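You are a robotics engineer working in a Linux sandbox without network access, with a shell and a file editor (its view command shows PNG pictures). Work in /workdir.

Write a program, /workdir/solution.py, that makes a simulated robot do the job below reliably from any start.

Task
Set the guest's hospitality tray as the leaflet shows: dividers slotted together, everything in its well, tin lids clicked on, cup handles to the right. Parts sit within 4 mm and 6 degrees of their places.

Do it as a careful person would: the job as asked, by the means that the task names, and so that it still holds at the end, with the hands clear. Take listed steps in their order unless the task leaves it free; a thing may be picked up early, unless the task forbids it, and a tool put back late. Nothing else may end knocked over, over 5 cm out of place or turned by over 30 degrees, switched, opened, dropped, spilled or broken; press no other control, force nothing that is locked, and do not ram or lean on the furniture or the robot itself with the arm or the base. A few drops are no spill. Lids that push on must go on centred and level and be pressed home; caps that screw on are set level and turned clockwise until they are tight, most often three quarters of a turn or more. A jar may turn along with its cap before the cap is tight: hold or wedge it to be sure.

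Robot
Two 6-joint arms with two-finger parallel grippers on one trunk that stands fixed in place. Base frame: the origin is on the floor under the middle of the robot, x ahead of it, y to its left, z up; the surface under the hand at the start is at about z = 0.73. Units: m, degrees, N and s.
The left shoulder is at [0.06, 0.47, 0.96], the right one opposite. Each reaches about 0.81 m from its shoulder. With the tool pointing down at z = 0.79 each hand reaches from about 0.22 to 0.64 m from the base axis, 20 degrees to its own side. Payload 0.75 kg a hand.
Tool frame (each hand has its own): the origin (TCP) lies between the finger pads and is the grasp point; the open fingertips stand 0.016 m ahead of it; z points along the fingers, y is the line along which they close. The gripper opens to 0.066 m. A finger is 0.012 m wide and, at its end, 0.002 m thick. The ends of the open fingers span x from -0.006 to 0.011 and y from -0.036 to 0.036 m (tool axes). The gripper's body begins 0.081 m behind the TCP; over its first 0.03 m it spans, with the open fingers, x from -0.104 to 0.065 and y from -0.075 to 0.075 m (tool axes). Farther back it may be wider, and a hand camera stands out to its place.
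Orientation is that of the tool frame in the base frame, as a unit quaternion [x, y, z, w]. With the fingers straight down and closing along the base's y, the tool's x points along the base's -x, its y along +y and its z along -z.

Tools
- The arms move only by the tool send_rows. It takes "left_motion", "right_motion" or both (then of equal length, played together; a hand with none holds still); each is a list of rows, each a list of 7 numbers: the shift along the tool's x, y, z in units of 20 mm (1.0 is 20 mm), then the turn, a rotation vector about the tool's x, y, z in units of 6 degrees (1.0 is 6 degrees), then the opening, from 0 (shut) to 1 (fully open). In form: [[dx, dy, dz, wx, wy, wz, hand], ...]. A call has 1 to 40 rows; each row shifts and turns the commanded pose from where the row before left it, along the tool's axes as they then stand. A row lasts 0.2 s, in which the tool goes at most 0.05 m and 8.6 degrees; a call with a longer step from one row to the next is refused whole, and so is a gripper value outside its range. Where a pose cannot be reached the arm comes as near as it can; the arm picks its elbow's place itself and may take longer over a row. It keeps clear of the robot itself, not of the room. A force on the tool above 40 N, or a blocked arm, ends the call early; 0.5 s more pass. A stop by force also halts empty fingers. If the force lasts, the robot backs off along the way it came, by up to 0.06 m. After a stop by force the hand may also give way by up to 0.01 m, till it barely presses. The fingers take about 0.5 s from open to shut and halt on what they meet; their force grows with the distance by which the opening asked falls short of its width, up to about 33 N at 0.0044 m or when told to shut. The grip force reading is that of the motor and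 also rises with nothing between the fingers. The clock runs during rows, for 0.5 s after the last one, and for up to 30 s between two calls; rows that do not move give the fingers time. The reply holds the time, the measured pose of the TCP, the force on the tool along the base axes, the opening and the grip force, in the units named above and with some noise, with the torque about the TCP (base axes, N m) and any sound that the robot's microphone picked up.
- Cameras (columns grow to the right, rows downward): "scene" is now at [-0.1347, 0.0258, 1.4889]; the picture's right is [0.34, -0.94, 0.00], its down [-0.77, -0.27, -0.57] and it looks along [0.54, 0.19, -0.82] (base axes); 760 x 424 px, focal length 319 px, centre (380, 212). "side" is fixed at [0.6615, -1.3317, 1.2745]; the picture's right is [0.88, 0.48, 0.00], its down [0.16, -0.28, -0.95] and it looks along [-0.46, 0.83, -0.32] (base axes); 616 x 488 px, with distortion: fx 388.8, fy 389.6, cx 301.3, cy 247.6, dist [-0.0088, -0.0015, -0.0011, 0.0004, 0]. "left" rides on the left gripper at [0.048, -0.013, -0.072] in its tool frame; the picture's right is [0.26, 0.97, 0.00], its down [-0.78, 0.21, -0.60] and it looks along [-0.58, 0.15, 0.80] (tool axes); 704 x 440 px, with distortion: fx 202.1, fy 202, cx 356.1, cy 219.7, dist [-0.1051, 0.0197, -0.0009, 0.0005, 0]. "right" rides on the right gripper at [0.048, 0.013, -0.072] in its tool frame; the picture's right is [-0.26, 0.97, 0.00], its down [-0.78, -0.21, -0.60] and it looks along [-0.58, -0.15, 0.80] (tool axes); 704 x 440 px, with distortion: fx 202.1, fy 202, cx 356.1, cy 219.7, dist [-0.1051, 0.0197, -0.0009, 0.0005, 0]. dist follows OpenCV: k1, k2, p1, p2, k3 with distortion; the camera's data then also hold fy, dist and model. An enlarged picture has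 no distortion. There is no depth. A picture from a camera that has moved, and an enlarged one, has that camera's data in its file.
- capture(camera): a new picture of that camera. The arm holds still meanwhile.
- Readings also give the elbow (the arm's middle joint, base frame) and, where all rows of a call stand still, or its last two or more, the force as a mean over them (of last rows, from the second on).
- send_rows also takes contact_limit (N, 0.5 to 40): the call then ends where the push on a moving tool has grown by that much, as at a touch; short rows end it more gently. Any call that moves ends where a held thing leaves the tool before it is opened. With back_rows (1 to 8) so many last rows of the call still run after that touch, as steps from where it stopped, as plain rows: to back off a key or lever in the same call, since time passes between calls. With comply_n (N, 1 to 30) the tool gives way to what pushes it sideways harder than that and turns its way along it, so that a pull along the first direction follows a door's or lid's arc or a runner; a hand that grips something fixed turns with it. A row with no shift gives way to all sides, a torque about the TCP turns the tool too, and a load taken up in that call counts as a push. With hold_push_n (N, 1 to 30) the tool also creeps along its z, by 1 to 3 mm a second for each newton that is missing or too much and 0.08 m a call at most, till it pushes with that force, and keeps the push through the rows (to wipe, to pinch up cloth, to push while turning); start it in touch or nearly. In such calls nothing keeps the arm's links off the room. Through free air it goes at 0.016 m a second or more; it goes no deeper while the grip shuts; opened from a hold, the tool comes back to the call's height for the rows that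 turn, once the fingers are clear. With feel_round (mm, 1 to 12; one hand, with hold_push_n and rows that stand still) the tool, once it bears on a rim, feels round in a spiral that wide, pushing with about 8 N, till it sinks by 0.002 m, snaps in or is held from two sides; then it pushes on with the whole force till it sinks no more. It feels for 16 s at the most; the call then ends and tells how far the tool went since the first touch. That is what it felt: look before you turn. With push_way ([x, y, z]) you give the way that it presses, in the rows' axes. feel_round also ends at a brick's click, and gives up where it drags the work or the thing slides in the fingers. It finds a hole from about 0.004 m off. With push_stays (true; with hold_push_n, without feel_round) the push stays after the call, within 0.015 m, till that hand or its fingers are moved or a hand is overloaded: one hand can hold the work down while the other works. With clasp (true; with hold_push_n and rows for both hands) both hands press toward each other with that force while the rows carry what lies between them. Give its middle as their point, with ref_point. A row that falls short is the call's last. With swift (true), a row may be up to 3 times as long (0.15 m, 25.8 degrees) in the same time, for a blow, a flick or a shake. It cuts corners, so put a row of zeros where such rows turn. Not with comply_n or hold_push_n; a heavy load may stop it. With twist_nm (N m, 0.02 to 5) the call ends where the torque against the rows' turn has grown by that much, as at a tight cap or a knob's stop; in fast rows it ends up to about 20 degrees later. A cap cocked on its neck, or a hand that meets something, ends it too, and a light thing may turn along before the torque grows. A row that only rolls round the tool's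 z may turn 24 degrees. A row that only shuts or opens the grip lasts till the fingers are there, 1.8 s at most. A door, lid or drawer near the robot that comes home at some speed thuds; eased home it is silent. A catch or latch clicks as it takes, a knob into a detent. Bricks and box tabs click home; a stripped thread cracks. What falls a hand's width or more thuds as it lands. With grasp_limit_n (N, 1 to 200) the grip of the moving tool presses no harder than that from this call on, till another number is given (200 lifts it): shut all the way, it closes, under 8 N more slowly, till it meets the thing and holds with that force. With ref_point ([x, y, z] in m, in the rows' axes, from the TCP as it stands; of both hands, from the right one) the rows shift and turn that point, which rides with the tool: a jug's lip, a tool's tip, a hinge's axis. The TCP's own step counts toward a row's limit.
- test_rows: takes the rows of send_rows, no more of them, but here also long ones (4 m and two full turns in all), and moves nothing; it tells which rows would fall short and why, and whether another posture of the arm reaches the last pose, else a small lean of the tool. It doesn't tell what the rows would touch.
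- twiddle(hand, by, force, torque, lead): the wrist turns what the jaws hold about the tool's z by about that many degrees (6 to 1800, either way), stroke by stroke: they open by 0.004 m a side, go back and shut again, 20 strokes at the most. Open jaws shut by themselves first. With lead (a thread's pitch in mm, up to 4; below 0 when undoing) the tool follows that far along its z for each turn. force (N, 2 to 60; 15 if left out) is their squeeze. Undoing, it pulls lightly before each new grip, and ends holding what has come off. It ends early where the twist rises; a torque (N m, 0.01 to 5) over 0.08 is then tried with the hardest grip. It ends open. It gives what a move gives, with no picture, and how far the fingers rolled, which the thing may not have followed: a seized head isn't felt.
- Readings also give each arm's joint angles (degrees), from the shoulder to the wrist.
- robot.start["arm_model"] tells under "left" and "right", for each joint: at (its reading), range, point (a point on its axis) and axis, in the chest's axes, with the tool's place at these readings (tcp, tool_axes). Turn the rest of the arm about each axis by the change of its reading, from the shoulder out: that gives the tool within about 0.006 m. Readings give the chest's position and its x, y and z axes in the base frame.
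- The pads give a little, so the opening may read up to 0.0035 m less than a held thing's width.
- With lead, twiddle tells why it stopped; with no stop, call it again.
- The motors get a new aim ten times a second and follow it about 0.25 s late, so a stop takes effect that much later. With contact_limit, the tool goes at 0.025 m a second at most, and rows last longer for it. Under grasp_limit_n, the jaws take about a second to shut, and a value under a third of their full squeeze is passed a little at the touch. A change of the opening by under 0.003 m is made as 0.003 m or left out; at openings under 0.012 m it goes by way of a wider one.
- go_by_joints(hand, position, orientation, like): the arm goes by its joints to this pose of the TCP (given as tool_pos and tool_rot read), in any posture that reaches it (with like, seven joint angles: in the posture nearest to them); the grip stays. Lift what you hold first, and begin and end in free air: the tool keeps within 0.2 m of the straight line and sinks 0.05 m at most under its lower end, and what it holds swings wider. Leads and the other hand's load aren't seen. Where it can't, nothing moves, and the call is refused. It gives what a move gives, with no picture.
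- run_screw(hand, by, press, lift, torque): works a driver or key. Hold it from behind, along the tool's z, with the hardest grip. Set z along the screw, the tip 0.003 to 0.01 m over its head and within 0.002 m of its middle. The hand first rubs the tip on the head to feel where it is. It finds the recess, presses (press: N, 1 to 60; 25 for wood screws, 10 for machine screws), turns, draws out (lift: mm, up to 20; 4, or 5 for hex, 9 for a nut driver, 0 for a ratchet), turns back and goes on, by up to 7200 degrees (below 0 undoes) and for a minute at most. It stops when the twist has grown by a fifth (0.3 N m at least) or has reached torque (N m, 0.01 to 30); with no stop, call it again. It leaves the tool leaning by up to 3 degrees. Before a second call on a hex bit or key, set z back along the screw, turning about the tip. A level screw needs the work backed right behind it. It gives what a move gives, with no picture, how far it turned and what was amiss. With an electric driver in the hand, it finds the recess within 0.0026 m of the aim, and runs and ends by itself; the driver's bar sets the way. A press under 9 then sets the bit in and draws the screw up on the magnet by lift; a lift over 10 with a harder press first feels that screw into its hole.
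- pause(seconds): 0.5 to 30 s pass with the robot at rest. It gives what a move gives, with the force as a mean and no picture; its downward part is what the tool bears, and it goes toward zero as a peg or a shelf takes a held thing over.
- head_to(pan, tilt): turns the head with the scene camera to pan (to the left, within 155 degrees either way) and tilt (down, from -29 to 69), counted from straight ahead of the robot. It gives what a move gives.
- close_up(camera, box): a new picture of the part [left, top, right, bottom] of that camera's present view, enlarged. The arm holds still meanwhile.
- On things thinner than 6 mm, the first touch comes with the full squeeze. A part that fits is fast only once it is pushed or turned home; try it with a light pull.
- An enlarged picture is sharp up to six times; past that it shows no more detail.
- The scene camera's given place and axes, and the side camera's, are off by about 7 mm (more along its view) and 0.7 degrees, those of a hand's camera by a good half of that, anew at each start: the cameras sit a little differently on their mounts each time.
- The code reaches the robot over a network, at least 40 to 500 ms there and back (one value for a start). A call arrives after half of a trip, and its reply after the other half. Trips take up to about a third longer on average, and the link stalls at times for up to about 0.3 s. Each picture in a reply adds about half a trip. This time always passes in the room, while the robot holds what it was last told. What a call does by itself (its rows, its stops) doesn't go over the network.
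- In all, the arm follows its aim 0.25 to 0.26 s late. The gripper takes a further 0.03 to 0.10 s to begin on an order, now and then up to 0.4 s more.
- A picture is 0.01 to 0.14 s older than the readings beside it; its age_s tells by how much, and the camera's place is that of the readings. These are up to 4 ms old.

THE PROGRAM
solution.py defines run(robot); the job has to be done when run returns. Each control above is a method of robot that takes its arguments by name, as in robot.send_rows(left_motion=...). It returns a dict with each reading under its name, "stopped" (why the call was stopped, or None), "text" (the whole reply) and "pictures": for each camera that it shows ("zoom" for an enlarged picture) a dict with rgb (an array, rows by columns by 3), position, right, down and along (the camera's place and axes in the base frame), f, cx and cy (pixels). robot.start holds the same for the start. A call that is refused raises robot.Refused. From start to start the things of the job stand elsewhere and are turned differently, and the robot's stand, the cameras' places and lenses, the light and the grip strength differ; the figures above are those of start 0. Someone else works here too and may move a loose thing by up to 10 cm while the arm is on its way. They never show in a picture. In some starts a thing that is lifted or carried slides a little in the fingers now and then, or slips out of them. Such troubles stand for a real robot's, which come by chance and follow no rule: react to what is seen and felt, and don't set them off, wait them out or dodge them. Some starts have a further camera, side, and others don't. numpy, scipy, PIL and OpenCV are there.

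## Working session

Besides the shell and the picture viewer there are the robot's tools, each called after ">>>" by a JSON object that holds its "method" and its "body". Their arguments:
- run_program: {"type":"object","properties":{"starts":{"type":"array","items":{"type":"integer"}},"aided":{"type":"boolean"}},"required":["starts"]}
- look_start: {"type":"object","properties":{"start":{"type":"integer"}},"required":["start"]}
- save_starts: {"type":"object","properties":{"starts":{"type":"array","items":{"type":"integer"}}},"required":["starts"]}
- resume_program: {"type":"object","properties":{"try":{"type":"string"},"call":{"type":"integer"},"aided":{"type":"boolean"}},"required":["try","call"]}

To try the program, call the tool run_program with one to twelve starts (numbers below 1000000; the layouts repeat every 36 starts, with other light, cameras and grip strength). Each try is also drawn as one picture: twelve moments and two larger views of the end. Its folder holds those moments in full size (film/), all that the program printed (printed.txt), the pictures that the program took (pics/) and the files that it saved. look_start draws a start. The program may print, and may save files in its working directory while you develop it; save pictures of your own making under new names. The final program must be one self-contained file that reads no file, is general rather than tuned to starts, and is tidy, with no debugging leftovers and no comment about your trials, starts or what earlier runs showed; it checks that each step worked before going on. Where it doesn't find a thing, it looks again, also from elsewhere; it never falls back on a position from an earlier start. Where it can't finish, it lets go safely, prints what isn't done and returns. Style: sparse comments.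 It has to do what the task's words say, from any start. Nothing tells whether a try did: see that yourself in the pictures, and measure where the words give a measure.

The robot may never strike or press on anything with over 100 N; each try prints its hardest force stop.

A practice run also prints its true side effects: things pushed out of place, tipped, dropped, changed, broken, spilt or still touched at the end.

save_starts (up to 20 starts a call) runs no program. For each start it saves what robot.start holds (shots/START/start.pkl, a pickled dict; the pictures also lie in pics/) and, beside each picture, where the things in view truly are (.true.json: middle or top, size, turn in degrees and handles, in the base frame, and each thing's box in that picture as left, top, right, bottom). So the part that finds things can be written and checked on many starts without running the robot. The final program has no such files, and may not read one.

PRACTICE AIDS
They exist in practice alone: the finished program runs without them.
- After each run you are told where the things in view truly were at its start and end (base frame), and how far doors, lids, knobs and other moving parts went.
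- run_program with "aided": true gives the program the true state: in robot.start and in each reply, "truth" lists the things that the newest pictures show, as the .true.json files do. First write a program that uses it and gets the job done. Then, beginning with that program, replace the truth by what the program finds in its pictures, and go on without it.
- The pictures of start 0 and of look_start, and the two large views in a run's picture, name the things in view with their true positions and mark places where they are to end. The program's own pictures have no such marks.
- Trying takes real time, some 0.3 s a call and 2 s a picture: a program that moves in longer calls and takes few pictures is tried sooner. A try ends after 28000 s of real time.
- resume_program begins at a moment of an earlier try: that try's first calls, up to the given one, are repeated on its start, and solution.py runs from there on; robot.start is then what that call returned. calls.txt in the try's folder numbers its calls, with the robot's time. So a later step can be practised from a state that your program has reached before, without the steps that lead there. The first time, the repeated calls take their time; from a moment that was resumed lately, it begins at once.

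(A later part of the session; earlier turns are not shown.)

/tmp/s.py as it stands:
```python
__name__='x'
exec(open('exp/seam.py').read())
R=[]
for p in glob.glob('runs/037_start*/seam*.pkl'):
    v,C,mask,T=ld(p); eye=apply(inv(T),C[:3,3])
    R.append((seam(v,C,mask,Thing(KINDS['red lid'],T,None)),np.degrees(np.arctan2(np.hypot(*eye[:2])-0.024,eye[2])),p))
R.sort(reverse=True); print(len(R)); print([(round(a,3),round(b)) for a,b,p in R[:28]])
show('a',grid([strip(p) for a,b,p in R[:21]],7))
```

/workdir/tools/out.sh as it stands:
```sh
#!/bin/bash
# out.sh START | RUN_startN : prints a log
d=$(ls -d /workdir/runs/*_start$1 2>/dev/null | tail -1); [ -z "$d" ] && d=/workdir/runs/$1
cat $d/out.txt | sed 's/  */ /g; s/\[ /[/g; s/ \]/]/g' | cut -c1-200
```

```bash
cd /workdir && cat src/40_arm.py; ls runs | tail -12; tools/out.sh 040_start59 | head -60
```

```text
class Trouble(Exception):
    """A step did not work; the state of the job has to be looked at again."""


class Stuck(Trouble):
    """A thing cannot be brought to its place in the way that was chosen."""


def turn_z(a):
    c, s, o = np.cos(a), np.sin(a), np.zeros_like(a)
    return np.moveaxis(np.array([[c, -s, o], [s, c, o], [o, o, o + 1]]), (0, 1), (-2, -1))


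def turn_y(a):
    c, s, o = np.cos(a), np.sin(a), np.zeros_like(a)
    return np.moveaxis(np.array([[c, o, s], [o, o + 1, o], [-s, o, c]]), (0, 1), (-2, -1))


def hand_down(yaw, lean=0.0):
    """The tool pointing down, leaning by so much towards the side away from its camera, which is the side of yaw."""
    return rot((0, 0, yaw)) @ rot((0, np.pi - lean, 0))


class Chain:
    """Kinematics in plain angles: waist, shoulder from upright, elbow from straight, and the wrist's roll, pitch, roll."""

    USED = [0, 1, 3, 4, 5, 6]

    def __init__(self, model, chest):
        at, limits = (np.radians(model[k])[self.USED] for k in ("at", "range"))
        points, axes = np.array(model["point"])[self.USED] + chest, unit(np.array(model["axis"])[self.USED])
        T = pose(np.add(model["tcp"], chest), square(np.array(model["tool_axes"]).T))

        def off_axis(p, i):
            return norm(np.cross(p - points[i], axes[i]))

        self.base = np.r_[points[0, :2], points[1, 2]]
        self.upper, self.hand = off_axis(self.base, 2), off_axis(T[:3, 3], 4)
        self.fore = off_axis(T[:3, 3] - self.hand * T[:3, 2], 2)
        self.reach, self.roll = self.upper + self.fore, 0.0
        q = self.solve(T)
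        self.sign = np.sign((self.forward(q)[1][3:].T * axes).sum(1))
        self.zero = at - self.sign * q
        self.low, self.high = np.sort((limits - self.zero[:, None]) * self.sign[:, None]).T
        self.roll = (self.low[5] + self.high[5]) / 2

    def forward(self, q):
        """The tool's pose and its Jacobian."""
        R, p, origins, axes = np.eye(3), self.base, [], []
        for a, k, length in zip(q, (2, 1, 1, 2, 1, 2), (0, self.upper, self.fore, 0, self.hand, 0)):
            origins.append(p)
            axes.append(R[:, k])
            R = R @ rot(np.eye(3)[k] * a)
            p = p + R[:, 2] * length
        return pose(p, R), np.vstack([np.cross(axes, p - np.array(origins)).T, np.array(axes).T])

    def links(self, q):
        """The elbow's and the wrist's places and the tool's pose, for one set of angles or many."""
        R = turn_z(q[..., 0]) @ turn_y(q[..., 1])
        elbow = self.base + R[..., 2] * self.upper
        R = R @ turn_y(q[..., 2])
        wrist = elbow + R[..., 2] * self.fore
        T = np.zeros(q.shape[:-1] + (4, 4))
        T[..., :3, :3] = R @ turn_z(q[..., 3]) @ turn_y(q[..., 4]) @ turn_z(q[..., 5])
        T[..., :3, 3], T[..., 3, 3] = wrist + T[..., :3, 2] * self.hand, 1
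        return elbow, wrist, T

    def solve(self, T):
        """Joint angles for one pose or many; the elbow comes out straight where the pose is too far."""
        w = T[..., :3, 3] - self.hand * T[..., :3, 2] - self.base
        far = np.linalg.norm(w, axis=-1)
        waist = np.arctan2(w[..., 1], w[..., 0])
        elbow = np.arccos(np.clip((far ** 2 - self.upper ** 2 - self.fore ** 2) / (2 * self.upper * self.fore), -1, 1))
        shoulder = np.arccos(w[..., 2] / far) - np.arctan2(self.fore * np.sin(elbow), self.upper + self.fore * np.cos(elbow))
        R = np.swapaxes(turn_z(waist) @ turn_y(shoulder + elbow), -1, -2) @ T[..., :3, :3]
        roll = self.roll + wrap(np.arctan2(R[..., 2, 1], -R[..., 2, 0]) - self.roll)
        return np.stack([waist, shoulder, elbow, np.arctan2(R[..., 1, 2], R[..., 0, 2]), np.arccos(np.clip(R[..., 2, 2], -1, 1)), roll], -1)

    def room(self, q):
        """How far, in radians, the angles keep from their limits, a straight or folded elbow and a straight wrist."""
        to_limits = np.minimum(q - self.low, self.high - q).min(-1) - 1.5 * DEG
        return np.minimum.reduce([to_limits, q[..., 2] - 14 * DEG, 136 * DEG - q[..., 2], q[..., 4] - 14 * DEG, 100 * DEG - np.abs(q[..., 3])])

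    def levers(self, q):
        """Gravity's lever about each joint."""
        fore = self.fore * np.sin(q[..., 1] + q[..., 2])
        hand = self.hand / 2 * np.sin(q[..., 1] + q[..., 2] + q[..., 4])
        return np.stack([0 * fore, self.upper * np.sin(q[..., 1]) + fore + hand, fore + hand, 0 * fore, hand, 0 * fore], -1)


class Play:
    """How far a joint's aim has to lead it before friction lets it turn; it is learnt as the arm moves.

    Each joint has a dead band with a middle and a half width. Both have a fixed part, a part that grows with
    gravity's lever, and a part that holds only nearby."""

    GUESS = np.array([[0, 0, 0.19, 0], [-1.4, -3, 1.2, 1.6], [-0.37, -1, 0.5, 0.8], [0, 0, 0.17, 0], [-0.05, 0, 0.28, 0], [0, 0, 0.22, 0]]) * DEG
    DOUBT = np.array([[0.05, 0, 0.1, 0], [0.4, 1.5, 0.4, 1], [0.3, 1.5, 0.2, 1], [0.05, 0, 0.1, 0], [0.1, 1, 0.1, 0.5], [0.05, 0, 0.1, 0]]) * DEG
    NEARBY = np.array([[0.02, 0.02], [0.1, 0.08], [0.08, 0.07], [0.03, 0.03], [0.04, 0.04], [0.02, 0.02]]) * DEG
    NOISE = np.array([0.05, 0.1, 0.18, 0.1, 0.17, 0.15]) * DEG

    def __init__(self, chain):
        self.chain, self.x = chain, np.c_[self.GUESS, np.zeros((6, 2))]
        self.P = np.array([np.diag(row ** 2) for row in np.c_[self.DOUBT, self.NEARBY]])

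    def terms(self, q, way):
        lever, way = self.chain.levers(q) - (0, 0.5, 0.3, 0, 0, 0), way * np.ones(6)
        return np.stack([np.ones(6), lever, way, way * lever, np.ones(6), way], -1)

    def lead(self, q, way):
        return q + (self.terms(q, way) * self.x).sum(1)

    def fade(self, keep):
        self.x[:, 4:] *= keep
        self.P[:, 4:] *= keep
        self.P[:, :, 4:] *= keep
        self.P[:, [4, 5], [4, 5]] += (1 - keep ** 2) * self.NEARBY ** 2

    def learn(self, start, q, aim, way):
        """Takes in where the joints came to rest after they were sent these ways."""
        miss = aim - self.lead(q, way)
        stuck = (q - start) * way < 0.02 * DEG
        for j in np.flatnonzero((way != 0) & ~(stuck & (miss * way < 0))):
            H = self.terms(q, way)[j]
            S = H @ self.P[j] @ H + self.NOISE[j] ** 2
            K = self.P[j] @ H / S
            self.x[j] += K * np.clip(miss[j], -3 * np.sqrt(S), 3 * np.sqrt(S))
            self.P[j] -= np.outer(K, K) * S


class Arm:
    """One arm. It learns from its camera where its hand truly is, and makes up for the friction of its joints."""

    # Unknowns: joint offsets, sag, the world's shift, the hand's shift on the wrist, and an error that holds only nearby.
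    OFFSET, SAG, WORLD, WRIST, NEARBY = (slice(6 * i, 6 * i + 6) for i in range(5))
    NEARBY_COV = spread(0.35, 0.1)
    STIFFNESS = np.array([90.0, 200.0, 200.0, 25.0, 70.0, 8.0])
    SCATTER = np.array([0.07, 0.1, 0.15, 0.1, 0.09, 0.09]) * DEG

    def __init__(self, link, name):
        self.link, self.name = link, name
        start = link.robot.start
        self.chain = Chain(start["arm_model"][name], np.array(start["chest position"]))
        self.x = np.zeros(30)
        self.P = block_diag(np.diag((np.array([1.2, 0.7, 0.7, 2.8, 2.0, 2.8]) * DEG) ** 2), np.eye(6) * (1.5 * DEG) ** 2,
                            spread(7, np.array([0.15, 0.15, 0.8])), spread(0.4, 0.4), self.NEARBY_COV)
        self.q = self.angles(start)
        self.play, self.aim, self.opening = Play(self.chain), None, 1.0
        self.held, self.hold, self.hold_cov = None, None, None
        self.mount, self.lens = None, None

    @property
    def width(self):
        return self.link.state[self.name + "_gripper_width"]

    @property
    def force(self):
        return np.array(self.link.state[self.name + "_wrist_force"])

    @property
    def pose(self):
        return self.truly(self.q)

    def angles(self, state):
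        q = (np.radians(state[self.name + "_joint angles"])[Chain.USED] - self.chain.zero) * self.chain.sign
        read = pose(state[self.name + "_tool_pos"], Rotation.from_quat(state[self.name + "_tool_rot"]).as_matrix())
        T, J = self.chain.forward(q)
        w = np.array([20000, 20000, 20000, 1700, 1700, 1700])
        return q + np.linalg.lstsq(np.vstack([J * w[:, None], 2000 * np.eye(6)]), np.r_[gap(read, T) * w, np.zeros(6)], rcond=None)[0]

    def moved_to(self, q):
        far = norm((q - self.q) * (0.5, 0.5, 0.4, 0.2, 0.2, 0.05))
        keep = np.exp(-far / 0.08)
        self.play.fade(np.exp(-far / 0.1))
        self.x[self.NEARBY] *= keep
        self.P[self.NEARBY] *= keep
        self.P[:, self.NEARBY] *= keep
        self.P[self.NEARBY, self.NEARBY] += (1 - keep ** 2) * self.NEARBY_COV
        self.q = q

    def frames(self):
        world = pose(MIDDLE) @ nudge(np.eye(4), self.x[self.WORLD]) @ pose(-MIDDLE)
        return world, nudge(np.eye(4), self.x[self.WRIST])

    def truly(self, q):
        world, wrist = self.frames()
        T = world @ self.chain.links(q + self.x[self.OFFSET] + self.x[self.SAG] * self.chain.levers(q))[2] @ wrist
        T[..., :3, 3] += self.x[self.NEARBY][:3]
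        T[..., :3, :3] = rot(self.x[self.NEARBY][3:]) @ T[..., :3, :3]
        return T

    def joints(self, T):
        """The readings at which the hand is truly at T (one pose or many)."""
        world, wrist = self.frames()
        T = np.array(T, float)
        T[..., :3, 3] -= self.x[self.NEARBY][:3]
        T[..., :3, :3] = rot(-self.x[self.NEARBY][3:]) @ T[..., :3, :3]
        q = self.chain.solve(inv(world) @ T @ inv(wrist)) - self.x[self.OFFSET]
        return q - self.x[self.SAG] * self.chain.levers(q - self.x[self.SAG] * self.chain.levers(q))

    def room(self, q):
        return np.minimum(self.chain.room(q), q[..., 2] + self.x[2] - 14 * DEG)

    def within_reach(self, T):
        """Joint angles for poses, each drawn towards the shoulder as far as it must be."""
        inward = unit((self.chain.base - T[:, :3, 3] + self.chain.hand * T[:, :3, 2]) * (1, 1, 0))
        tries = np.repeat(T[:, None], 60, 1)
        tries[..., :3, 3] += inward[:, None] * (np.arange(60) * 2 * MM)[:, None]
        q = self.joints(tries)
        return q[np.arange(len(T)), np.minimum(self.room(q), -1e-9).argmax(1)]

    def sensitivity(self):
        """How the hand's pose changes with the unknowns."""
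        T, J = self.chain.forward(self.q + self.x[self.OFFSET])
        return np.hstack([J, J * self.chain.levers(self.q), carry(T[:3, 3] - MIDDLE), block_diag(T[:3, :3], T[:3, :3]), np.eye(6)])

    def learn(self, H, S, fit, seen):
        """Takes in that a thing, expected with covariance S, was seen shifted by `seen`."""
        K = self.P @ H.T @ np.linalg.inv(S)
        self.x = self.x + K @ seen
        self.P = self.P - K @ (S - fit.cov) @ K.T

    @contextlib.contextmanager
    def strained(self):
        """While the arm bears on something it bends, and what its camera shows then holds only for that moment."""
        x, P = self.x.copy(), self.P.copy()
        self.P[self.NEARBY, self.NEARBY] += spread(np.array([1, 1, 2]), 0.3)
        try:
            yield
        finally:
            self.x, self.P = x, P

    def move(self, name, **arguments):
        reply = self.link.call(name, **arguments)
        if reply["stopped"]:
            self.aim = None
            raise Trouble(f"the {self.name} arm was stopped: {reply['stopped']}")

    def rows(self, aims, **options):
        """Moves the commanded pose through these joint angles, one row each where the step allows it."""
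        rows, at = [], self.chain.forward(self.q if self.aim is None else self.aim)[0]
        for q in aims:
            d = gap(self.chain.forward(q)[0], at)
            n = int(max(norm(d[:3]) / 0.045, norm(d[3:]) / (8 * DEG))) + 1
            for _ in range(n):
                rows.append([*(at[:3, :3].T @ d[:3] / n / 0.02), *(at[:3, :3].T @ d[3:] / n / (6 * DEG)), self.opening])
                at = nudge(at, d / n)
        for i in range(0, len(rows), 40):
            self.move("send_rows", **{self.name + "_motion": np.array(rows[i:i + 40]).tolist()}, **options)
        self.aim = aims[-1]

    def go(self, aim):
        """Sets the joints' aims exactly; for short ways only."""
        aim = np.clip(aim, self.chain.low + 0.05 * DEG, self.chain.high - 0.05 * DEG)
        aim[2] = max(aim[2], 4 * DEG)
        T, like = self.chain.forward(aim)[0], np.insert(np.degrees(self.chain.zero + self.chain.sign * aim), 2, 0)
        try:
            self.move("go_by_joints", hand=self.name, position=T[:3, 3].tolist(), like=like.tolist(),
                      orientation=Rotation.from_matrix(T[:3, :3]).as_quat().tolist())
            self.aim = aim
        except self.link.robot.Refused:
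            self.rows([aim])

    def relax(self):
        self.go(self.play.lead(self.q, 0))

    def step(self, q, free=True):
        """A short move to joint angles. The play is taken up first, so that the joints start together."""
        way = np.sign(q - self.q) * (np.abs(q - self.q) > 0.02 * DEG)
        ready, centre = self.play.lead(self.q, way), self.play.lead(self.q, 0)
        if self.aim is None or ((ready - self.aim) * way > np.array([0.5, 0.5, 0.5, 0.7, 0.7, 0.5]) * DEG).any():
            self.go(ready - np.minimum(np.abs(ready - centre), 0.25 * DEG) * way)
        start = self.q
        self.go(self.play.lead(q, way))
        if free and norm(gap(self.truly(q), self.pose)[:3]) > 0.01:
            self.relax()
            raise Trouble(f"the {self.name} arm has met something")
        if free:
            self.play.learn(start, self.q, self.aim, way)

    def sweep(self, path):
        """Takes the joints through a path, one row for each of its points."""
        if self.aim is None:
            self.relax()
        ways = np.tanh(np.diff(np.vstack([self.q, path]), axis=0) / (0.04 * DEG))
        if len(path) > 1:
            self.rows([self.play.lead(q, way) for q, way in zip(path[:-1], ways)])
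        self.step(path[-1])

    def straight(self, T, stride=0.012, free=True):
        start = self.pose
        d = gap(T, start)
        n = int(max(norm(d[:3]) / stride, norm(d[3:]) / (5 * DEG))) + 1
        for k in range(1, n + 1):
            self.step(self.within_reach(nudge(start, d * k / n)[None])[0], free)

    def correction(self, T, point, allowed):
        """The joints' step towards T. It uses only joints that do more good than their own scatter does harm.

        The miss is measured at `point`, a frame in the tool, against what is allowed there (mm and degrees)."""
        now = self.pose
        at = now @ point
        W = block_diag(at[:3, :3].T, at[:3, :3].T) / (np.array(allowed) * np.repeat([MM, DEG], 3))[:, None]
        miss = W @ gap(T @ point, at)
        J = W @ carry(at[:3, 3] - now[:3, 3]) @ self.chain.forward(self.q + self.x[self.OFFSET])[1]
        harm = ((J * self.SCATTER) ** 2).sum(0)
        best, step = miss @ miss, np.zeros(6)
        for subset in range(1, 64):
            use = (subset >> np.arange(6) & 1).astype(bool)
            d = np.linalg.solve(J[:, use].T @ J[:, use] + np.eye(use.sum()) * 10, J[:, use].T @ miss)
            cost = norm(miss - J[:, use] @ d) ** 2 + 0.7 * harm[use].sum()
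            if cost < best:
                best, step = cost, np.zeros(6)
                step[use] = d
        return step, norm(miss)

    def settle(self, T, point, allowed, tries=5):
        for _ in range(tries):
            step, miss = self.correction(T, point, allowed)
            if miss < 1.3 or not step.any():
                break
            self.step(self.q + step)

    def grip(self, width, force=None):
        """Sets the fingers while the arm rests."""
        self.opening = float(np.clip(width / SPAN, 0, 1))
        rows = [[0, 0, 0, 0, 0, 0, self.opening]] * (6 if force else 2)
        self.link.call("send_rows", **{self.name + "_motion": rows}, **({"grasp_limit_n": force} if force else {}))

    def push(self, force):
        """Bears down with a force, by aiming each joint ahead as far as its spring needs."""
        twist = self.chain.forward(self.q)[1][2] * -force
        self.go(self.play.lead(self.q, np.tanh(twist / 0.3)) + twist / self.STIFFNESS)

    def picture(self):
        """A picture of the hand's camera, with the fingers marked as blind. The first ones show where the camera sits."""
        view = View(self.link.call("capture", camera=self.name)["pictures"][self.name])
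        if self.mount is None:
            told = inv(self.chain.forward(self.q)[0]) @ view.told
            fit = locate(Fingers(self.width), np.eye(4), spread(np.array([3.5, 3.5, 5]), 0.35), [(view, told, None)], keep=5)
            if not fit.good(0.7):
                raise Trouble(f"the {self.name} camera does not show its fingers")
            self.mount, self.lens = inv(fit.T) @ told, view
        return self.blinded(view)

    def enlarged(self, points, margin=8):
        """A close-up of these points."""
        uv = self.lens.pixels(apply(inv(self.pose @ self.mount), points))
        zoom = View(self.link.call("close_up", camera=self.name, box=self.lens.box(uv, margin))["pictures"]["zoom"])
        return self.blinded(zoom)

    def blinded(self, view):
        view.T = self.pose @ self.mount
        for hull in Fingers(self.width).hulls:
            view.cover(view.blind, apply(inv(self.mount), hull), view.f[0] / 50)
        return view


class Link:
    """The way to the robot; it keeps the newest readings."""

    def __init__(self, robot):
        self.robot, self.state, self.arms = robot, robot.start, []
        self.arms = [Arm(self, name) for name in ("left", "right")]

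    def call(self, name, **arguments):
        reply = getattr(self.robot, name)(**arguments)
        if "left_tool_pos" in reply:
            self.state = reply
            for arm in self.arms:
                arm.moved_to(arm.angles(reply))
        return reply

    def panorama(self, points, f=1280):
        """Close-ups of the scene camera, joined into one sharp picture that shows these points."""
        whole = self.call("capture", camera="scene")["pictures"]["scene"]
        view = View(whole)
        size, k = np.array([view.w, view.h]), f / view.f[0]
        tile = np.rint(size / k).astype(int)
        uv = view.project(points)
        count = np.ceil(np.ptp(uv, axis=0) / (tile - 2) - 0.1).clip(1, size // tile).astype(int)
        span = count * (tile - 2) + 2
        corner = np.clip((uv.min(0) + uv.max(0) - span) / 2, 0, size - span).astype(int)
        centre = (view.c + 0.5 - corner) * k
        rgb = np.zeros((int(span[1] * k), int(span[0] * k), 3), np.uint8)
        for at in np.ndindex(*count):
            low = corner + np.array(at) * (tile - 2)
            part = View(self.call("close_up", camera="scene", box=[*low.tolist(), *(low + tile).tolist()])["pictures"]["zoom"])
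            M = np.c_[np.diag(f / part.f), centre - 0.5 - part.c * f / part.f]
            shown = cv2.warpAffine(np.ones((part.h, part.w), np.uint8), M, rgb.shape[1::-1], flags=cv2.INTER_NEAREST) > 0
            rgb[shown] = cv2.warpAffine(part.rgb, M, rgb.shape[1::-1], flags=cv2.INTER_CUBIC, borderMode=cv2.BORDER_REPLICATE)[shown]
        return View(dict(whole, rgb=rgb, f=f, fy=f, cx=centre[0], cy=centre[1], dist=None))
039_start1
039_start20
039_start30
039_start7
040_start37
040_start39
040_start42
040_start43
040_start45
040_start59
040_start68
040_start70
 grip c1 w 66.1 f 0.0
 straight c5 err [-0.19 -0.21 -0.31 -0.04 -0.02 -0.07] F [-6. 11.3 -7.5] w 66.1
 travel c7 left [260.1 700.1 1030.1] err [0.12 0.02 -0.2 0.13 0.01 -0.18]
 grip c8 w 66.1 f 0.2
 straight c13 err [0.07 0.79 -0.33 0.2 0.1 0.23] F [-7. -5.8 -4.1] w 66.1
 travel c15 right [260.1 -699.9 1030.1] err [0.69 0.04 -0.09 -0.22 -0.29 -0.05]
SURVEY c23 missing [] open [0, 1, 2]
 travel c25 right [340.28 -163.53 950.] err [0.17 0.23 -0.02 -0.01 -0.24 -0.23]
 fit22 c26 fingers m0.97 n91 d [-0.14 -0.72 -0.24 -0.24 -0.01 0.46] sd [0.12 0.13 0.31]
 fit23 c26 tray m0.91 n772 d [-10.9 6.13 6.55 1.21 0.04 2.6] sd [0.91 0.63 1.35]
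 travel c28 right [505.68 -152.61 930.] err [0.64 -0.83 -0.59 -0.43 -0.16 0.02]
 fit24 c29 tray m0.91 n1121 d [4.07 -1.99 -3.3 0.2 -0.96 -0.16] sd [0.27 0.37 0.54]
 travel c31 right [336.45 2.18 860.] err [-0.35 -0.39 -1.92 -0.01 -0.15 0.13]
 fit25 c32 tray m0.91 n772 d [-0.46 0.73 -0.52 0.15 0.1 0.02] sd [0.45 0.31 0.37]
 travel c34 right [590.28 -108.73 798.2] err [0.09 -1.36 0.1 -0.22 0.21 -0.28]
 check c36 mild capsule f202 m0.29 n94 [-0.1 0.17 -0.05 -0. -0.01 0.]
 fit26 c37 capsule m0.97 n282 d [-1.56 -3.61 -2.25 -0.04 0.07 -0.06] sd [0.37 0.52 0.24]
 check c37 mild capsule f661 m0.97 n291 [-1.56 -3.61 -2.25 -0.04 0.07 -0.06]
 travel c39 right [590.28 -108.73 790.36] err [0.37 0.51 0.98 0.31 0.02 0.04]
 fit27 c41 divider m0.77 n289 d [-0.21 -0.95 -0.76 0.11 -0.03 0.23] sd [0.97 0.11 0.7]
 fit28 c41 Divider m0.74 n154 d [-0.12 -0. -0.17 0.01 -0. -0.01] sd [0.43 0.09 0.41]
PICK c41 long divider right [640.38 -18.8 733.36] grasp [161.83 -0.43 35.17] lean 30 q [18. 79. 26. 31. 64. -86.]
 travel c44 right [638.51 -180.7 804.61] err [0.78 -0.96 0.69 -0.1 -0.25 -0.02]
 fit29 c45 divider m0.97 n165 d [-0.17 1.54 -0.2 0.05 0.04 -0.04] sd [0.52 0.61 1.13]
 straight c49 err [0.22 -0.51 0.94 -0.36 -0.2 0.04] F [-8.3 -4.4 3.] w 16.9
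 fit30 c50 divider m0.95 n187 d [-0.81 -0.79 -0.84 0.05 0.06 0.01] sd [0.37 0.5 1.01]
 lower c59 err [0.68 0.21 0.8 -0.12 -0.05 0.31]
 grip c61 w 2.9 f 32.6
 straight c64 err [-0.82 -0.57 -1.85 -0.22 -0.01 0.14] F [12. 4.6 -5.4] w 2.9
 fit31 c65 divider m0.92 n78 d [0.54 -1.39 -4. -0.78 -0.11 -0.22] sd [1.31 0.88 4.26]
 HELD [3.21 -0.3 2.8 0.18 0.79 0.1] w 2.9
PUT c65 long divider [0. 14.3 7.55] tilt 0
 !! 66 send_rows stopped in row 16 (right hand): the held thing left the tool; the commanded pose is now the measured one []
TROUBLE c66 Looking again: the right arm was stopped: stopped in row 16 (right hand): the held thing left the tool; the commanded pose is now the measured one.
 grip c67 w 5.9 f 0.0
 straight c71 err [0.04 -0.33 -0.76 -0.22 0.15 0.12] F [-0.2 0. -5.4] w 5.9
 travel c73 right [260.1 -699.9 1030.1] err [1.1 -0.74 0.87 -0.06 -0.15 0.12]
 check c80 long divider f1280 m0.28 n457 [-0.3 1.43 -0.13 -0.03 -0.01 -0.21]
SURVEY c80 missing ['long divider'] open [0, 1, 2]
 travel c83 right [392.89 -139.03 860.44] err [-0.25 -0.02 -0.34 0.04 0.27 -0.06]
 fit50 c84 divider m0.34 n122 d [1.32 -11.32 0.01 0.01 0. 0.5] sd [1.05 0.38 0.69]
 fit51 c84 divider m0.40 n125 d [1.36 -11.32 0.01 0.01 0. 0.49] sd [1.04 0.37 0.69]
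 fit52 c84 divider m0.28 n74 d [7.8 -4.11 0.02 0.04 -0. -1.65] sd [1.66 3.74 0.67]
 fit53 c84 divider m0.17 n46 d [3.82 -0.78 0.04 -0.01 0.01 0.15] sd [2.02 6.58 0.69]
 fit54 c84 divider m0.26 n77 d [3.37 -0.16 0.08 0.03 0.01 -0.33] sd [1.93 4.09 0.67]
 fit55 c84 divider m0.23 n69 d [3.26 -0.24 0.07 0.02 0.01 -0.33] sd [2.28 5.2 0.67]
 fit56 c84 divider m0.28 n69 d [4.24 1.02 0.09 0. 0.01 0.48] sd [1.53 3.88 0.68]
 fit57 c84 divider m0.27 n70 d [4.18 1.18 0.1 0.01 0.01 0.42] sd [1.54 3.95 0.68]
 travel c87 right [318.87 -273.96 860.44] err [1.74 1.03 0.47 -0.11 -0.19 -0.3]
 fit58 c88 divider m0.22 n35 d [-0.25 23.85 0.1 -0.02 0.01 -0.42] sd [8. 0.49 0.7]
 fit59 c88 divider m0.24 n58 d [-3.33 23.72 0.11 -0.02 0.01 -0.5] sd [0.53 0.49 0.7]
 fit60 c88 divider m0.30 n6 d [0.86 18.8 0.07 0. 0.03 -1.62] sd [7.99 2.95 0.7]
 fit61 c88 divider m0.40 n8 d [0.86 18.85 0.07 0. 0.03 -1.6] sd [7.99 2.94 0.7]
 fit62 c88 divider m0.00 n0 d [0. 0. 0. 0. 0. 0.] sd [8. 8. 0.7]
 fit63 c88 divider m0.00 n0 d [0. 0. 0. 0. 0. 0.] sd [8. 8. 0.7]
 fit64 c88 divider m0.27 n35 d [24.25 7.87 0.35 -0.14 0.04 1.53] sd [1.39 1.18 0.69]
 fit65 c88 divider m0.25 n34 d [23.96 7.91 0.34 -0.15 0.04 1.63] sd [1.38 1.18 0.69]
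 travel c90 right [294.98 -152.45 860.44] err [-0.16 0.46 -0.88 0.23 0.1 0.11]
 travel c93 right [294.98 -352.45 860.44] err [0.81 0.84 -0.16 -0.15 0.14 -0.27]
 fit66 c94 divider m0.15 n52 d [-9.1 -0.56 -0.02 -0. -0. 0.08] sd [0.62 6.23 0.69]
```

```bash
cd /workdir && cat src/50_find.py; cat tools/sub.py; sed -n 55,75p runs/040_start59/calls.txt | cut -c1-160
```

```text
AREA = np.array([(0.2, -0.66), (0.84, 0.72)])


def tint(rgb):
    """Colour without brightness: red against green, and both against blue."""
    rgb = np.asarray(rgb, np.float32)
    r, g, b = np.moveaxis(rgb, -1, 0)
    return np.stack([r - g, (r + g) / 2 - b], -1) / (rgb.max(-1)[..., None] + 10)


def woody(rgb):
    return np.exp(-(np.linalg.norm(tint(rgb) - WOOD, axis=-1) / 0.22) ** 4)


class Overhead:
    """A picture redrawn as from above; it is true for what lies at height z."""

    def __init__(self, view, z, cell, area=AREA):
        self.origin, self.cell = area[0], cell
        X, Y = np.meshgrid(*(np.arange(a, b, cell) for a, b in area.T), indexing="ij")
        P = apply(inv(view.T), np.stack([X, Y, 0 * X + z], -1))
        uv = view.pixels(P)
        self.seen = view.clear(uv) & (P[..., 2] > 0.02)
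        blur = max(0.3, 0.35 * cell * view.f[0] / (view.T[2, 3] - z) * 0.7)
        self.rgb = cv2.remap(cv2.GaussianBlur(view.rgb, (0, 0), blur), uv.astype(np.float32), None, cv2.INTER_LINEAR, borderMode=cv2.BORDER_REPLICATE)

    def grain(self):
        """The edges' directions, as two layers: the cosine and the sine of twice their angle."""
        x = np.sqrt(self.rgb.astype(np.float32) + 6) * 16
        x = cv2.GaussianBlur(cv2.transform(x, np.array([[0.33, 0.4, 0.27], [0.9, -0.9, 0], [0.4, 0.4, -0.8]], np.float32)), (0, 0), 0.7)
        gx, gy = (cv2.Scharr(x, cv2.CV_32F, *d, scale=1 / 32) for d in ((0, 1), (1, 0)))
        xx, xy, yy = ((a * b).sum(-1) for a, b in ((gx, gx), (gx, gy), (gy, gy)))
        scale = self.seen / (xx + yy + 12)
        return [((yy - xx) * scale).astype(np.float32), (-2 * xy * scale).astype(np.float32)]

    def response(self, layer, P, weights):
        n = int(np.abs(P[:, :2]).max() / self.cell) + 2
        kernel = np.zeros((2 * n + 1,) * 2, np.float32)
        np.add.at(kernel, tuple(np.rint(P[:, :2] / self.cell).astype(int).T + n), weights)
        return cv2.filter2D(layer, -1, kernel, borderType=cv2.BORDER_CONSTANT)

    def edge_response(self, grain, P, t):
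        a = 2 * np.arctan2(t[:, 1], t[:, 0])
        return self.response(grain[0], P, np.cos(a) / len(a)) + self.response(grain[1], P, np.sin(a) / len(a))

    def peaks(self, score, yaws, count, apart, least):
        """The best places (x, y, yaw) of score(yaw), a map like this one."""
        best, way = np.full(self.seen.shape, -9, np.float32), np.zeros(self.seen.shape)
        for yaw in yaws:
            s = score(yaw)
            way[s > best] = yaw
            best = np.maximum(best, s)
        found = []
        while len(found) < count and best.max() > least:
            i, j = np.unravel_index(best.argmax(), best.shape)
            found.append((*(self.origin + np.array([i, j]) * self.cell), way[i, j]))
            cv2.circle(best, (int(j), int(i)), int(apart / self.cell), -9, -1)
        return found


def patch(x0, x1, y0, y1, weight):
    """Rows of x, y and weight that fill a rectangle given in mm."""
    P = np.array([(x, y) for x in np.arange(x0, x1, 1.9) for y in np.arange(y0, y1, 1.9)]) * MM
    return np.c_[P, np.full(len(P), weight / len(P))]


def stencil_peaks(top, layer, stencil, yaws, count):
    layer = (layer * top.seen).astype(np.float32)
    return top.peaks(lambda yaw: top.response(layer, stencil[:, :2] @ turn_z(yaw)[:2, :2].T, stencil[:, 2]), yaws, count, 0.03, 0.2)


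def masked(view, C, shape, T, others, margin=0.012):
    """A sight of the part of a picture around a shape, with what the other things hide of it blanked out."""
    seen = apply(inv(C) @ T, shape.skin)
    far = max(np.median(seen[:, 2]), 0.05)
    part = view.part(seen[seen[:, 2] > min(0.01, seen[:, 2].max() - 1e-6)], 10 + margin * view.f[0] / far)
    mask = part.blind.copy()
    for other_shape, other in others:
        for hull in other_shape.hulls:
            P = apply(inv(C) @ other, hull)
            part.cover(mask, P, 1.5 + 0.0012 * view.f[0] / max(np.median(P[:, 2]), 0.05))
    return part, C, mask


def in_front(things, thing, eye):
    """The things that may hide this one from the eye."""
    def far(t):
        return norm(t.middle[:2] - eye[:2])

    def before(t):
        if thing.kind.name == "tray":
            return True
        if t.kind.name == "tray":
            return not overlap(thing, t) and behind_box(apply(inv(t.T) @ thing.T, thing.shape.skin), apply(inv(t.T), eye), *t.shape.skin[[0, -1]]).any()
        for a, b, sign in ((t, thing, 1), (thing, t, -1)):
            if isinstance(a.shape, Divider) and not isinstance(b.shape, Divider):
                return sign * np.prod(apply(inv(a.T), [eye, b.middle])[:, 1]) < 0
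        if norm(t.middle[:2] - thing.middle[:2]) < max(t.shape.radius, thing.shape.radius) and not isinstance(t.shape, Divider):
            return t.middle[2] > thing.middle[2]
        return far(t) < far(thing) or isinstance(t.shape, Divider)

    return [(t.shape, t.T) for t in things if t is not thing and before(t)]


def colour_error(thing, view, C, mask):
    """How far the colour that a thing shows is from that of its kind."""
    eye = apply(inv(thing.T), C[:3, 3]) / MM
    P = ring(*thing.kind.ring, 2.0)[0]
    uv = view.pixels(apply(inv(C) @ thing.T, P[~thing.shape.hides(P, eye)] * MM))
    u, v = np.rint(uv[view.clear(uv, mask)]).astype(int).T
    if len(u) < 4:
        return 1.0
    rgb = view.rgb[v, u]
    dull = thing.kind.colour == WHITE and np.median(rgb) < 0.9 * np.median(view.rgb)
    return float(np.percentile(np.linalg.norm(tint(rgb) - thing.kind.colour, axis=1), 40)) + dull


def face_handle(cup, view, C, mask):
    """Turns a cup to where the picture shows its handle, and tells how well it shows."""
    def support(yaw):
        T = inv(C) @ cup.T @ flat(0, 0, 0, yaw)
        P, t = cup.shape.handle(inv(T)[:3, 3] / MM, 1.5)
        uv, ahead = (view.pixels(apply(T, Q * MM)) for Q in (P, P + 0.1 * t))
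        ok = view.clear(uv, mask)
        if not ok.any():
            return 0.0
        offset, weight = view.edges(uv[ok], unit(ahead - uv)[ok, ::-1] * (-1, 1), 2)
        return (weight * np.exp(-offset ** 2 / 2)).sum() / (ok.sum() + 25)

    best, yaw = max((support(yaw), yaw) for yaw in np.arange(360) * DEG)
    cup.T = cup.T @ flat(0, 0, 0, yaw)
    return best


def seam(view, C, mask, lid):
    """How dark a band runs under a lid's rim: the gap that it leaves till it has clicked. It is 1 if the place does not show."""
    eye = apply(inv(lid.T), C[:3, 3])
    a, z = np.meshgrid(np.arctan2(eye[1], eye[0]) + np.linspace(-50, 50, 80) * DEG, np.arange(-4.5, 3.1, 0.2))
    uv = view.pixels(apply(inv(C) @ lid.T, np.stack([24.05 * np.cos(a), 24.05 * np.sin(a), z], -1) * MM))
    shown = view.clear(uv, mask).all(0)
    if shown.sum() < 20:
        return 1.0
    light = cv2.remap(view.rgb.sum(-1, np.float32), uv[:, shown].astype(np.float32), None, cv2.INTER_LINEAR)
    light = np.lib.stride_tricks.sliding_window_view(np.median(light / np.median(light, 0), 1), 5).max(1)
    return float((np.minimum(np.maximum.accumulate(light), np.maximum.accumulate(light[::-1])[::-1]) - light).max())


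def find_tray(view, things):
    """The tray's best fit anywhere in a picture. What it holds tells the rim's inner edge from its outer one."""
    top = Overhead(view, TABLE + RIM * MM, 3 * MM)
    grain = [cv2.GaussianBlur(layer, (0, 0), 1.0) for layer in top.grain()]
    rim = [(x * (OUTER[0] - 3), y * (OUTER[1] - 3), 0) for x, y in ((-1, -1), (1, -1), (1, 1), (-1, 1))]
    P, t = joined([line(rim[i - 1], rim[i], 2) for i in range(4)])
    shape, seated, fits = KINDS["tray"].shape, [thing for thing in things if thing.seat is not None], []
    cov = spread(np.array([7, 7, 8]), np.array([0.7, 0.7, 1.5]))

    def sight(T):
        return [masked(view, view.T, shape, T, [(thing.shape, T @ thing.seat) for thing in seated], 0.03)]

    def with_load(fit):
        load = [(thing.shape.sunk_to(thing.hidden), fit.T @ thing.seat) for thing in seated]
        return fit.match + np.mean([refine(part, T, T, spread(0.7, 0.3), [masked(view, view.T, part, T, [])], (2,)).match for part, T in load] or 0)

    for x, y, yaw in top.peaks(lambda a: top.edge_response(grain, P @ turn_z(a).T * MM, t @ turn_z(a).T), np.arange(0, 180, 2) * DEG, 4, 0.025, 0.1):
        fits += [locate(shape, T, cov, sight(T)) for T in (flat(x, y, TABLE, yaw), flat(x, y, TABLE, yaw + np.pi))]
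        if any(fit.good(0.7) for fit in fits):
            break
    if fits and seated:
        best = max(fits, key=with_load).T
        near = [flat(*best[:2, 3], TABLE, yaw_of(best)) @ flat(x, y, 0) for x in (0, -0.007, 0.007) for y in (0, -0.007, 0.007)]
        fits = [refine(shape, T, T, spread(np.array([2, 2, 0.5]), np.array([0.1, 0.1, 0.5])), sight(T)) for T in near]
    return max(fits, key=with_load, default=None)


def find_leaflet(view):
    """The leaflet's pose, if the picture shows it."""
    top, sheet = Overhead(view, TABLE, 4 * MM, AREA + ((0, 0), (0.06, 0))), Sheet()
    light = cv2.morphologyEx(top.rgb.min(-1), cv2.MORPH_CLOSE, np.ones((3, 3), np.uint8))
    ground, paper = np.percentile(light[top.seen], (50, 96))
    half = sheet.half / MM
    stencil = np.vstack([patch(1, 20, -half, half, 1), patch(-20, -1, -half, half, -1)] +
                        [patch(0, 70, s * (half + d) - 7, s * (half + d) + 7, w) for s in (-1, 1) for d, w in ((-7, 0.3), (14, -0.3))])
    fits = []
    for x, y, yaw in stencil_peaks(top, np.clip((light - ground) / max(paper - ground, 1), 0, 1), stencil, np.arange(-30, 31, 1.5) * DEG, 3):
        T = flat(x, y, TABLE, yaw) @ pose(R=rot((0, sheet.lean, 0)))
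        fits.append(locate(sheet, T, spread(np.array([8, 8, 1]), np.array([0.2, 2, 1.5])), [masked(view, view.T, sheet, T, [], 0.03)]))
    best = max(fits, key=lambda fit: fit.match, default=None)
    return best.T if best and best.good(0.45) else None


def find_divider(kind, view, things):
    """A divider that stands in its holder; which way round it stands is only a guess."""
    rest = copy.copy(view)
    rest.blind = view.blind.copy()
    for thing in things:
        rest.cover(rest.blind, apply(inv(view.T) @ thing.T, thing.shape.skin))
    top = Overhead(rest, TABLE + 0.036, 2 * MM)
    half = kind.shape.radius / MM
    stencil = np.vstack([patch(-half, half, -2, 2, 1)] + [patch(-half, half, s * 48 - 4, s * 48 + 4, -0.4) for s in (-1, 1)] +
                        [patch(s * (half + d) - 10, s * (half + d) + 10, -3, 3, w) for s in (-1, 1) for d, w in ((-10, 0.2), (14, -0.4))])
    shape, best = Divider(2 * half, kind.shape.slot, kind.shape.slot_up, HOLDERS[kind.name]), None
    for x, y, yaw in stencil_peaks(top, woody(top.rgb), stencil, np.arange(-45, 135, 2) * DEG, 4):
        for turn in (0, np.pi):
            thing = Thing(kind, flat(x, y, TABLE + 0.004, yaw + turn), spread(np.array([8, 8, 0.7]), np.array([0.3, 0.3, 1.5])), shape)
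            fit = locate(shape, thing.T, thing.cov, [masked(view, view.T, shape, thing.T, in_front(things, thing, view.T[:3, 3]), 0.025)])
            if fit.good(0.55, 120) and (best is None or fit.match > best[0]):
                best = fit.match, Thing(kind, fit.T, spread(np.array([2, 2, 1]), np.array([1, 0.3, 0.5])), shape)


def find_round(view, wanted, things, area=AREA, least=0.6):
    """Finds the wanted kinds of round things where they stand upright on the table, beside the things already known."""
    wanted, things, found, trials = list(wanted), list(things), [], []
    eye, cov = view.T[:3, 3], spread(np.array([2.5, 2.5, 0.7]), np.array([0.3, 0.3, 1]))
    for shape in dict.fromkeys(kind.shape for kind in wanted):
        top = Overhead(view, TABLE + shape.crown[0][1] * MM, 1.3 * MM, area)
        P, t = joined([ring(r, 0, 1.0)[:2] for r, _ in shape.crown])
        grain = [cv2.GaussianBlur(layer, (0, 0), 0.6) for layer in top.grain()]
        for x, y, _ in top.peaks(lambda yaw: top.edge_response(grain, P * MM, t), [0], 14, 0.012, 0.15):
            trials += [Thing(kind, flat(x, y, TABLE), cov) for kind in dict.fromkeys(wanted) if kind.shape is shape]

    def rated(trial):
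        sight = masked(view, view.T, trial.shape, trial.T, in_front(things, trial, eye))
        error = colour_error(trial, *sight)
        if error > 0.5:
            return 0.0
        body = BODIES.get(trial.shape, trial.shape)
        fit = refine(body, trial.T, trial.T, cov, [sight], (4, 3, 2))
        trial.T, trial.sight = fit.T, sight
        return fit.match * min(1, fit.count / 30) - 1.5 * max(0, colour_error(trial, *sight) - 0.2)

    def free(trial):
        return not any(overlap(trial, other) for other in things)

    for _ in range(2):
        scores = [(rated(trial), i) for i, trial in enumerate(trials) if trial.kind in wanted and free(trial)]
        for score, i in sorted(scores, reverse=True):
            trial = trials[i]
            if score > least and trial.kind in wanted and free(trial) and (not found or rated(trial) > least):
                if trial.shape is CUP:
                    face_handle(trial, *trial.sight)
                trial.cov, trial.sight = spread(np.array([1.5, 1.5, 0.7]), np.array([0.3, 0.3, 8])), None
                wanted.remove(trial.kind)
                things.append(trial)
                found.append(trial)
    return found


def unexplained(view, things, earlier=None):
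    """The picture, blind to the edges of the known things and to all that an earlier picture shows alike."""
    rest = copy.copy(view)
    rest.blind = view.blind.copy()
    if earlier:
        change = cv2.GaussianBlur(np.sqrt(view.rgb + np.float32(6)) - np.sqrt(earlier.rgb + np.float32(6)), (0, 0), 1.5)
        rest.blind[cv2.dilate(np.abs(change).max(-1), np.ones((7, 7))) < 0.7] = 1
    for thing in things:
        part, C, mask = masked(view, view.T, thing.shape, thing.T, in_front(things, thing, view.T[:3, 3]))
        for uv in sample(thing.shape.sunk_to(thing.hidden), thing.T, part, C, mask, 0.8 * MM)[0] + view.c - part.c:
            cv2.circle(rest.blind, np.rint(uv).astype(int), 2, 1, -1)
    return rest


def resting(shape, R, x, y, z):
    """The pose of a shape turned by R whose middle is over (x, y) and whose lowest point is at height z."""
    return pose((*((x, y) - R[:2, 2] * shape.height / 2), z - (shape.skin @ R[2]).min()), R)


def find_fallen(view, lost, things, seats, area):
    """A thing that leans or lies, also on top of others. It is looked for where edges show beside its colour."""
    if not lost.kind.ring:
        return fit_board(view, lost.kind, things, *lost.middle[:2], TABLE + 0.012)[0]
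    top, kind = Overhead(view, TABLE + 0.025, 1.5 * MM, area), lost.kind
    edges = np.hypot(*top.grain()) * cv2.dilate((of_colour(kind, top.rgb, view) & top.seen).astype(np.uint8), np.ones((3, 3)))
    far = np.linalg.norm(np.moveaxis(np.indices(edges.shape), 0, -1) * top.cell + top.origin - lost.middle[:2], axis=-1)
    score, best = cv2.GaussianBlur(edges, (0, 0), 0.8 * kind.shape.radius / top.cell) * np.exp(-far / 0.25), (None, 0.42)
    spots = [(x, y, TABLE + 0.012) for x, y, _ in top.peaks(lambda _: score, [0], 4, 0.05, 0.25 * score.max())]
    for spot in [seat for seat in seats if norm(seat[:2] - lost.middle[:2]) < 0.1] + spots:
        if best[1] < 0.7:
            best = max(best, fit_fallen(view, kind, things, *spot), key=lambda found: found[1])
    return best[0]


def fit_fallen(view, kind, things, x, y, z):
    """A round thing in any attitude near (x, y), on something about as high as z, and how well it shows."""
    shape, eye, level = BODIES.get(kind.shape, kind.shape), view.T[:3, 3], z + 0.018
    top = Overhead(view, level, max(1.3 * MM, shape.size / 45), np.array([x, y]) + np.array([[-1], [1]]) * (0.03 + shape.size))
    grain = [cv2.GaussianBlur(layer, (0, 0), 0.9) for layer in top.grain()]
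    steepest, peaks = 0.6 if shape.height < shape.radius else -min(0.45, 0.025 / shape.height), []
    for i, up in enumerate(np.linspace(0.999, steepest, int(np.clip(40000 * shape.size ** 2, 300, 700)))):
        axis = np.array([np.sqrt(1 - up * up) * np.cos(2.4 * i), np.sqrt(1 - up * up) * np.sin(2.4 * i), up])
        T = resting(shape, rot(unit(np.cross(UP, axis)) * np.arccos(up)), x, y, z)
        P, t = shape.outline(apply(inv(T), eye), top.cell)
        P, ahead, middle = (towards(apply(T, Q), eye, level) for Q in (P, P + 1e-4 * t, [(0, 0, shape.height / 2)]))
        lengthwise = np.abs((ahead - P) @ axis) > np.abs(np.cross(ahead - P, axis)[:, 2])
        score = sum(np.sqrt(top.edge_response(grain, (P - middle)[part], (ahead - P)[part]).clip(0)) for part in (lengthwise, ~lengthwise) if part.any())
        for *at, _ in top.peaks(lambda _: score, [0], 2, 0.015, 0):
            shift = np.r_[at - middle[0, :2], 0] * (eye[2] - T[2, 3]) / (eye[2] - level)
            peaks.append((score[tuple(np.rint((at - top.origin) / top.cell).astype(int))], Thing(kind, pose(shift) @ T, None)))
    tried, best = [], (None, 0.0)
    for _, trial in sorted(peaks, key=lambda peak: -peak[0]):
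        if len(tried) < 24 and not any(norm(trial.middle - t.middle) < 0.008 and trial.T[:3, 2] @ t.T[:3, 2] > 0.95 for t in tried):
            tried.append(copy.copy(trial))
            sight = masked(view, view.T, trial.shape, trial.T, in_front(things, trial, eye))
            along, about_middle = np.r_[unit(trial.middle - eye), 0, 0, 0], carry(trial.T[:3, 3] - trial.middle)
            trial.cov = about_middle @ (spread(1.5, 6) + np.outer(along, along) * 0.012 ** 2) @ about_middle.T
            trial.T = locate(shape, trial.T, trial.cov, [sight], 2).T
            rating = all_round(shape, trial.T, *sight) * min(1, coloured(kind, trial.T, *sight))
            if rating > best[1] and trial.T[2, 2] > steepest - 0.1 and apply(trial.T, shape.skin)[:, 2].min() > TABLE - 0.015:
                best = trial, rating
                if trial.shape is CUP:
                    face_handle(trial, *sight)
    return best


def fit_board(view, kind, things, x, y, z):
    """A divider in any attitude near (x, y), and how well it shows. Its slot tells which way round it lies."""
    shape, eye, best = kind.shape, view.T[:3, 3], (None, 0.42)
    top, half = Overhead(view, z + 0.006, 2 * MM, np.array([x, y]) + np.array([[-0.36], [0.36]])), shape.radius / MM
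    stencil = np.vstack([patch(-half, half, -12, 12, 1)] + [patch(s * (half + 14) - 10, s * (half + 14) + 10, -10, 10, -0.2) for s in (-1, 1)])
    for *at, yaw in stencil_peaks(top, woody(top.rgb), stencil, np.arange(0, 180, 2) * DEG, 3):
        for turn, roll in ((a, b * DEG) for a in (0, np.pi) for b in (90, -90, 55, -55, 125, -125, 20, -20)):
            trial = Thing(kind, resting(shape, rot((0, 0, yaw + turn)) @ rot((roll, 0, 0)), *at, z), None)
            sight = masked(view, view.T, shape, trial.T, in_front(things, trial, eye), 0.02)
            along, about_middle = np.r_[unit(trial.middle - eye), 0, 0, 0], carry(trial.T[:3, 3] - trial.middle)
            cov = turned(spread(np.array([5, 3, 2]), np.array([10, 1.5, 0.5])), rot((0, 0, yaw))) + np.outer(along, along) * 0.012 ** 2
            trial.cov = about_middle @ cov @ about_middle.T
            fit = locate(shape, trial.T, trial.cov, [sight])
            notch = refine(shape.notch(), fit.T, fit.T, spread(0.7, 0.05), [sight], (2, 2))
            trial.T, rating = fit.T, min(fit.match, notch.count / (notch.shown + 6)) + 0.1 * fit.match
            if rating > best[1] and fit.shown > 150 and apply(fit.T, shape.skin)[:, 2].min() > TABLE - 0.015:
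                best = trial, rating
    return best if best[0] else (None, 0.0)


def all_round(shape, T, view, C, mask):
    """How much of a shape's outline a picture shows, among the edges of the direction that shows worst."""
    uv, n, _ = sample(shape, T, view, C, np.zeros_like(mask), 0.8 * MM)
    if len(uv) < 60:
        return 0.0
    offset, weight = view.edges(uv, n, 2)
    shown = view.clear(uv, mask)
    found, due = ((n.T * w) @ n for w in (shown & (weight > 0) & (np.abs(offset) < 1), 0.35 + 0.65 * shown))
    return np.linalg.eigvals(np.linalg.solve(due + np.eye(2), found)).real.min()


def of_colour(kind, rgb, view):
    white = (np.linalg.norm(tint(rgb) - WHITE, axis=-1) < 0.15) & (rgb.min(-1) > 0.55 * np.percentile(view.rgb[::4, ::4], 90))
    own = np.linalg.norm(tint(rgb) - kind.colour, axis=-1) < 0.25
    return white if kind.colour == WHITE else own | white if kind.shape is MILK else own


def coloured(kind, T, view, C, mask):
    """How much of a thing's picture has its colour, against what is to be expected at least."""
    inside = np.zeros_like(mask)
    view.cover(inside, apply(inv(C) @ T, BODIES.get(kind.shape, kind.shape).skin))
    rgb = view.rgb[(inside > 0) & (mask == 0)]
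    if len(rgb) < 50:
        return 0.0
    return of_colour(kind, rgb, view).mean() / (0.1 if kind.shape is BOTTLE else 0.4 if kind.shape.height > 0.05 else 0.65)


def overlap(thing, other):
    """Whether a round thing would stand where another thing is."""
    x, y, _ = np.abs(apply(inv(other.T), thing.middle)) / MM
    r = thing.shape.radius / MM - 3
    if other.kind.name == "tray":
        return x < OUTER[0] + r and y < OUTER[1] + r
    if isinstance(other.shape, Divider):
        return x < other.shape.radius / MM + r and y < r
    return np.hypot(x, y) < other.shape.radius / MM + r
def sub(path, a, b, n=1):
    s=open(path).read()
    assert s.count(a)>=1, (path, a)
    assert n!=1 or s.count(a)==1, (path, a, s.count(a))
    open(path,'w').write(s.replace(a,b))
def cut(path, a, b, new):
    s=open(path).read()
    assert s.count(a)==1, (path, a, s.count(a))
    i=s.index(a); j=s.index(b,i) if b else len(s)
    open(path,'w').write(s[:i]+new+s[j:])
G,V,S,K,A,F,PL,W,J=['src/%s.py'%n for n in ('10_geom','20_view','30_shapes','35_kinds','40_arm','50_find','60_plan','70_world','80_job')]
55 69.0 s go_by_joints
56 69.9 s go_by_joints
57 70.9 s go_by_joints
58 71.8 s go_by_joints
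59 72.8 s go_by_joints
60 73.8 s go_by_joints
61 75.9 s send_rows
62 76.9 s go_by_joints
63 77.8 s go_by_joints
64 78.8 s go_by_joints
65 79.0 s close_up
66 83.8 s send_rows
67 85.1 s send_rows
68 86.1 s go_by_joints
69 87.1 s go_by_joints
70 88.1 s go_by_joints
71 89.0 s go_by_joints
72 95.0 s send_rows
73 96.0 s go_by_joints
74 96.3 s capture
75 96.6 s close_up
```

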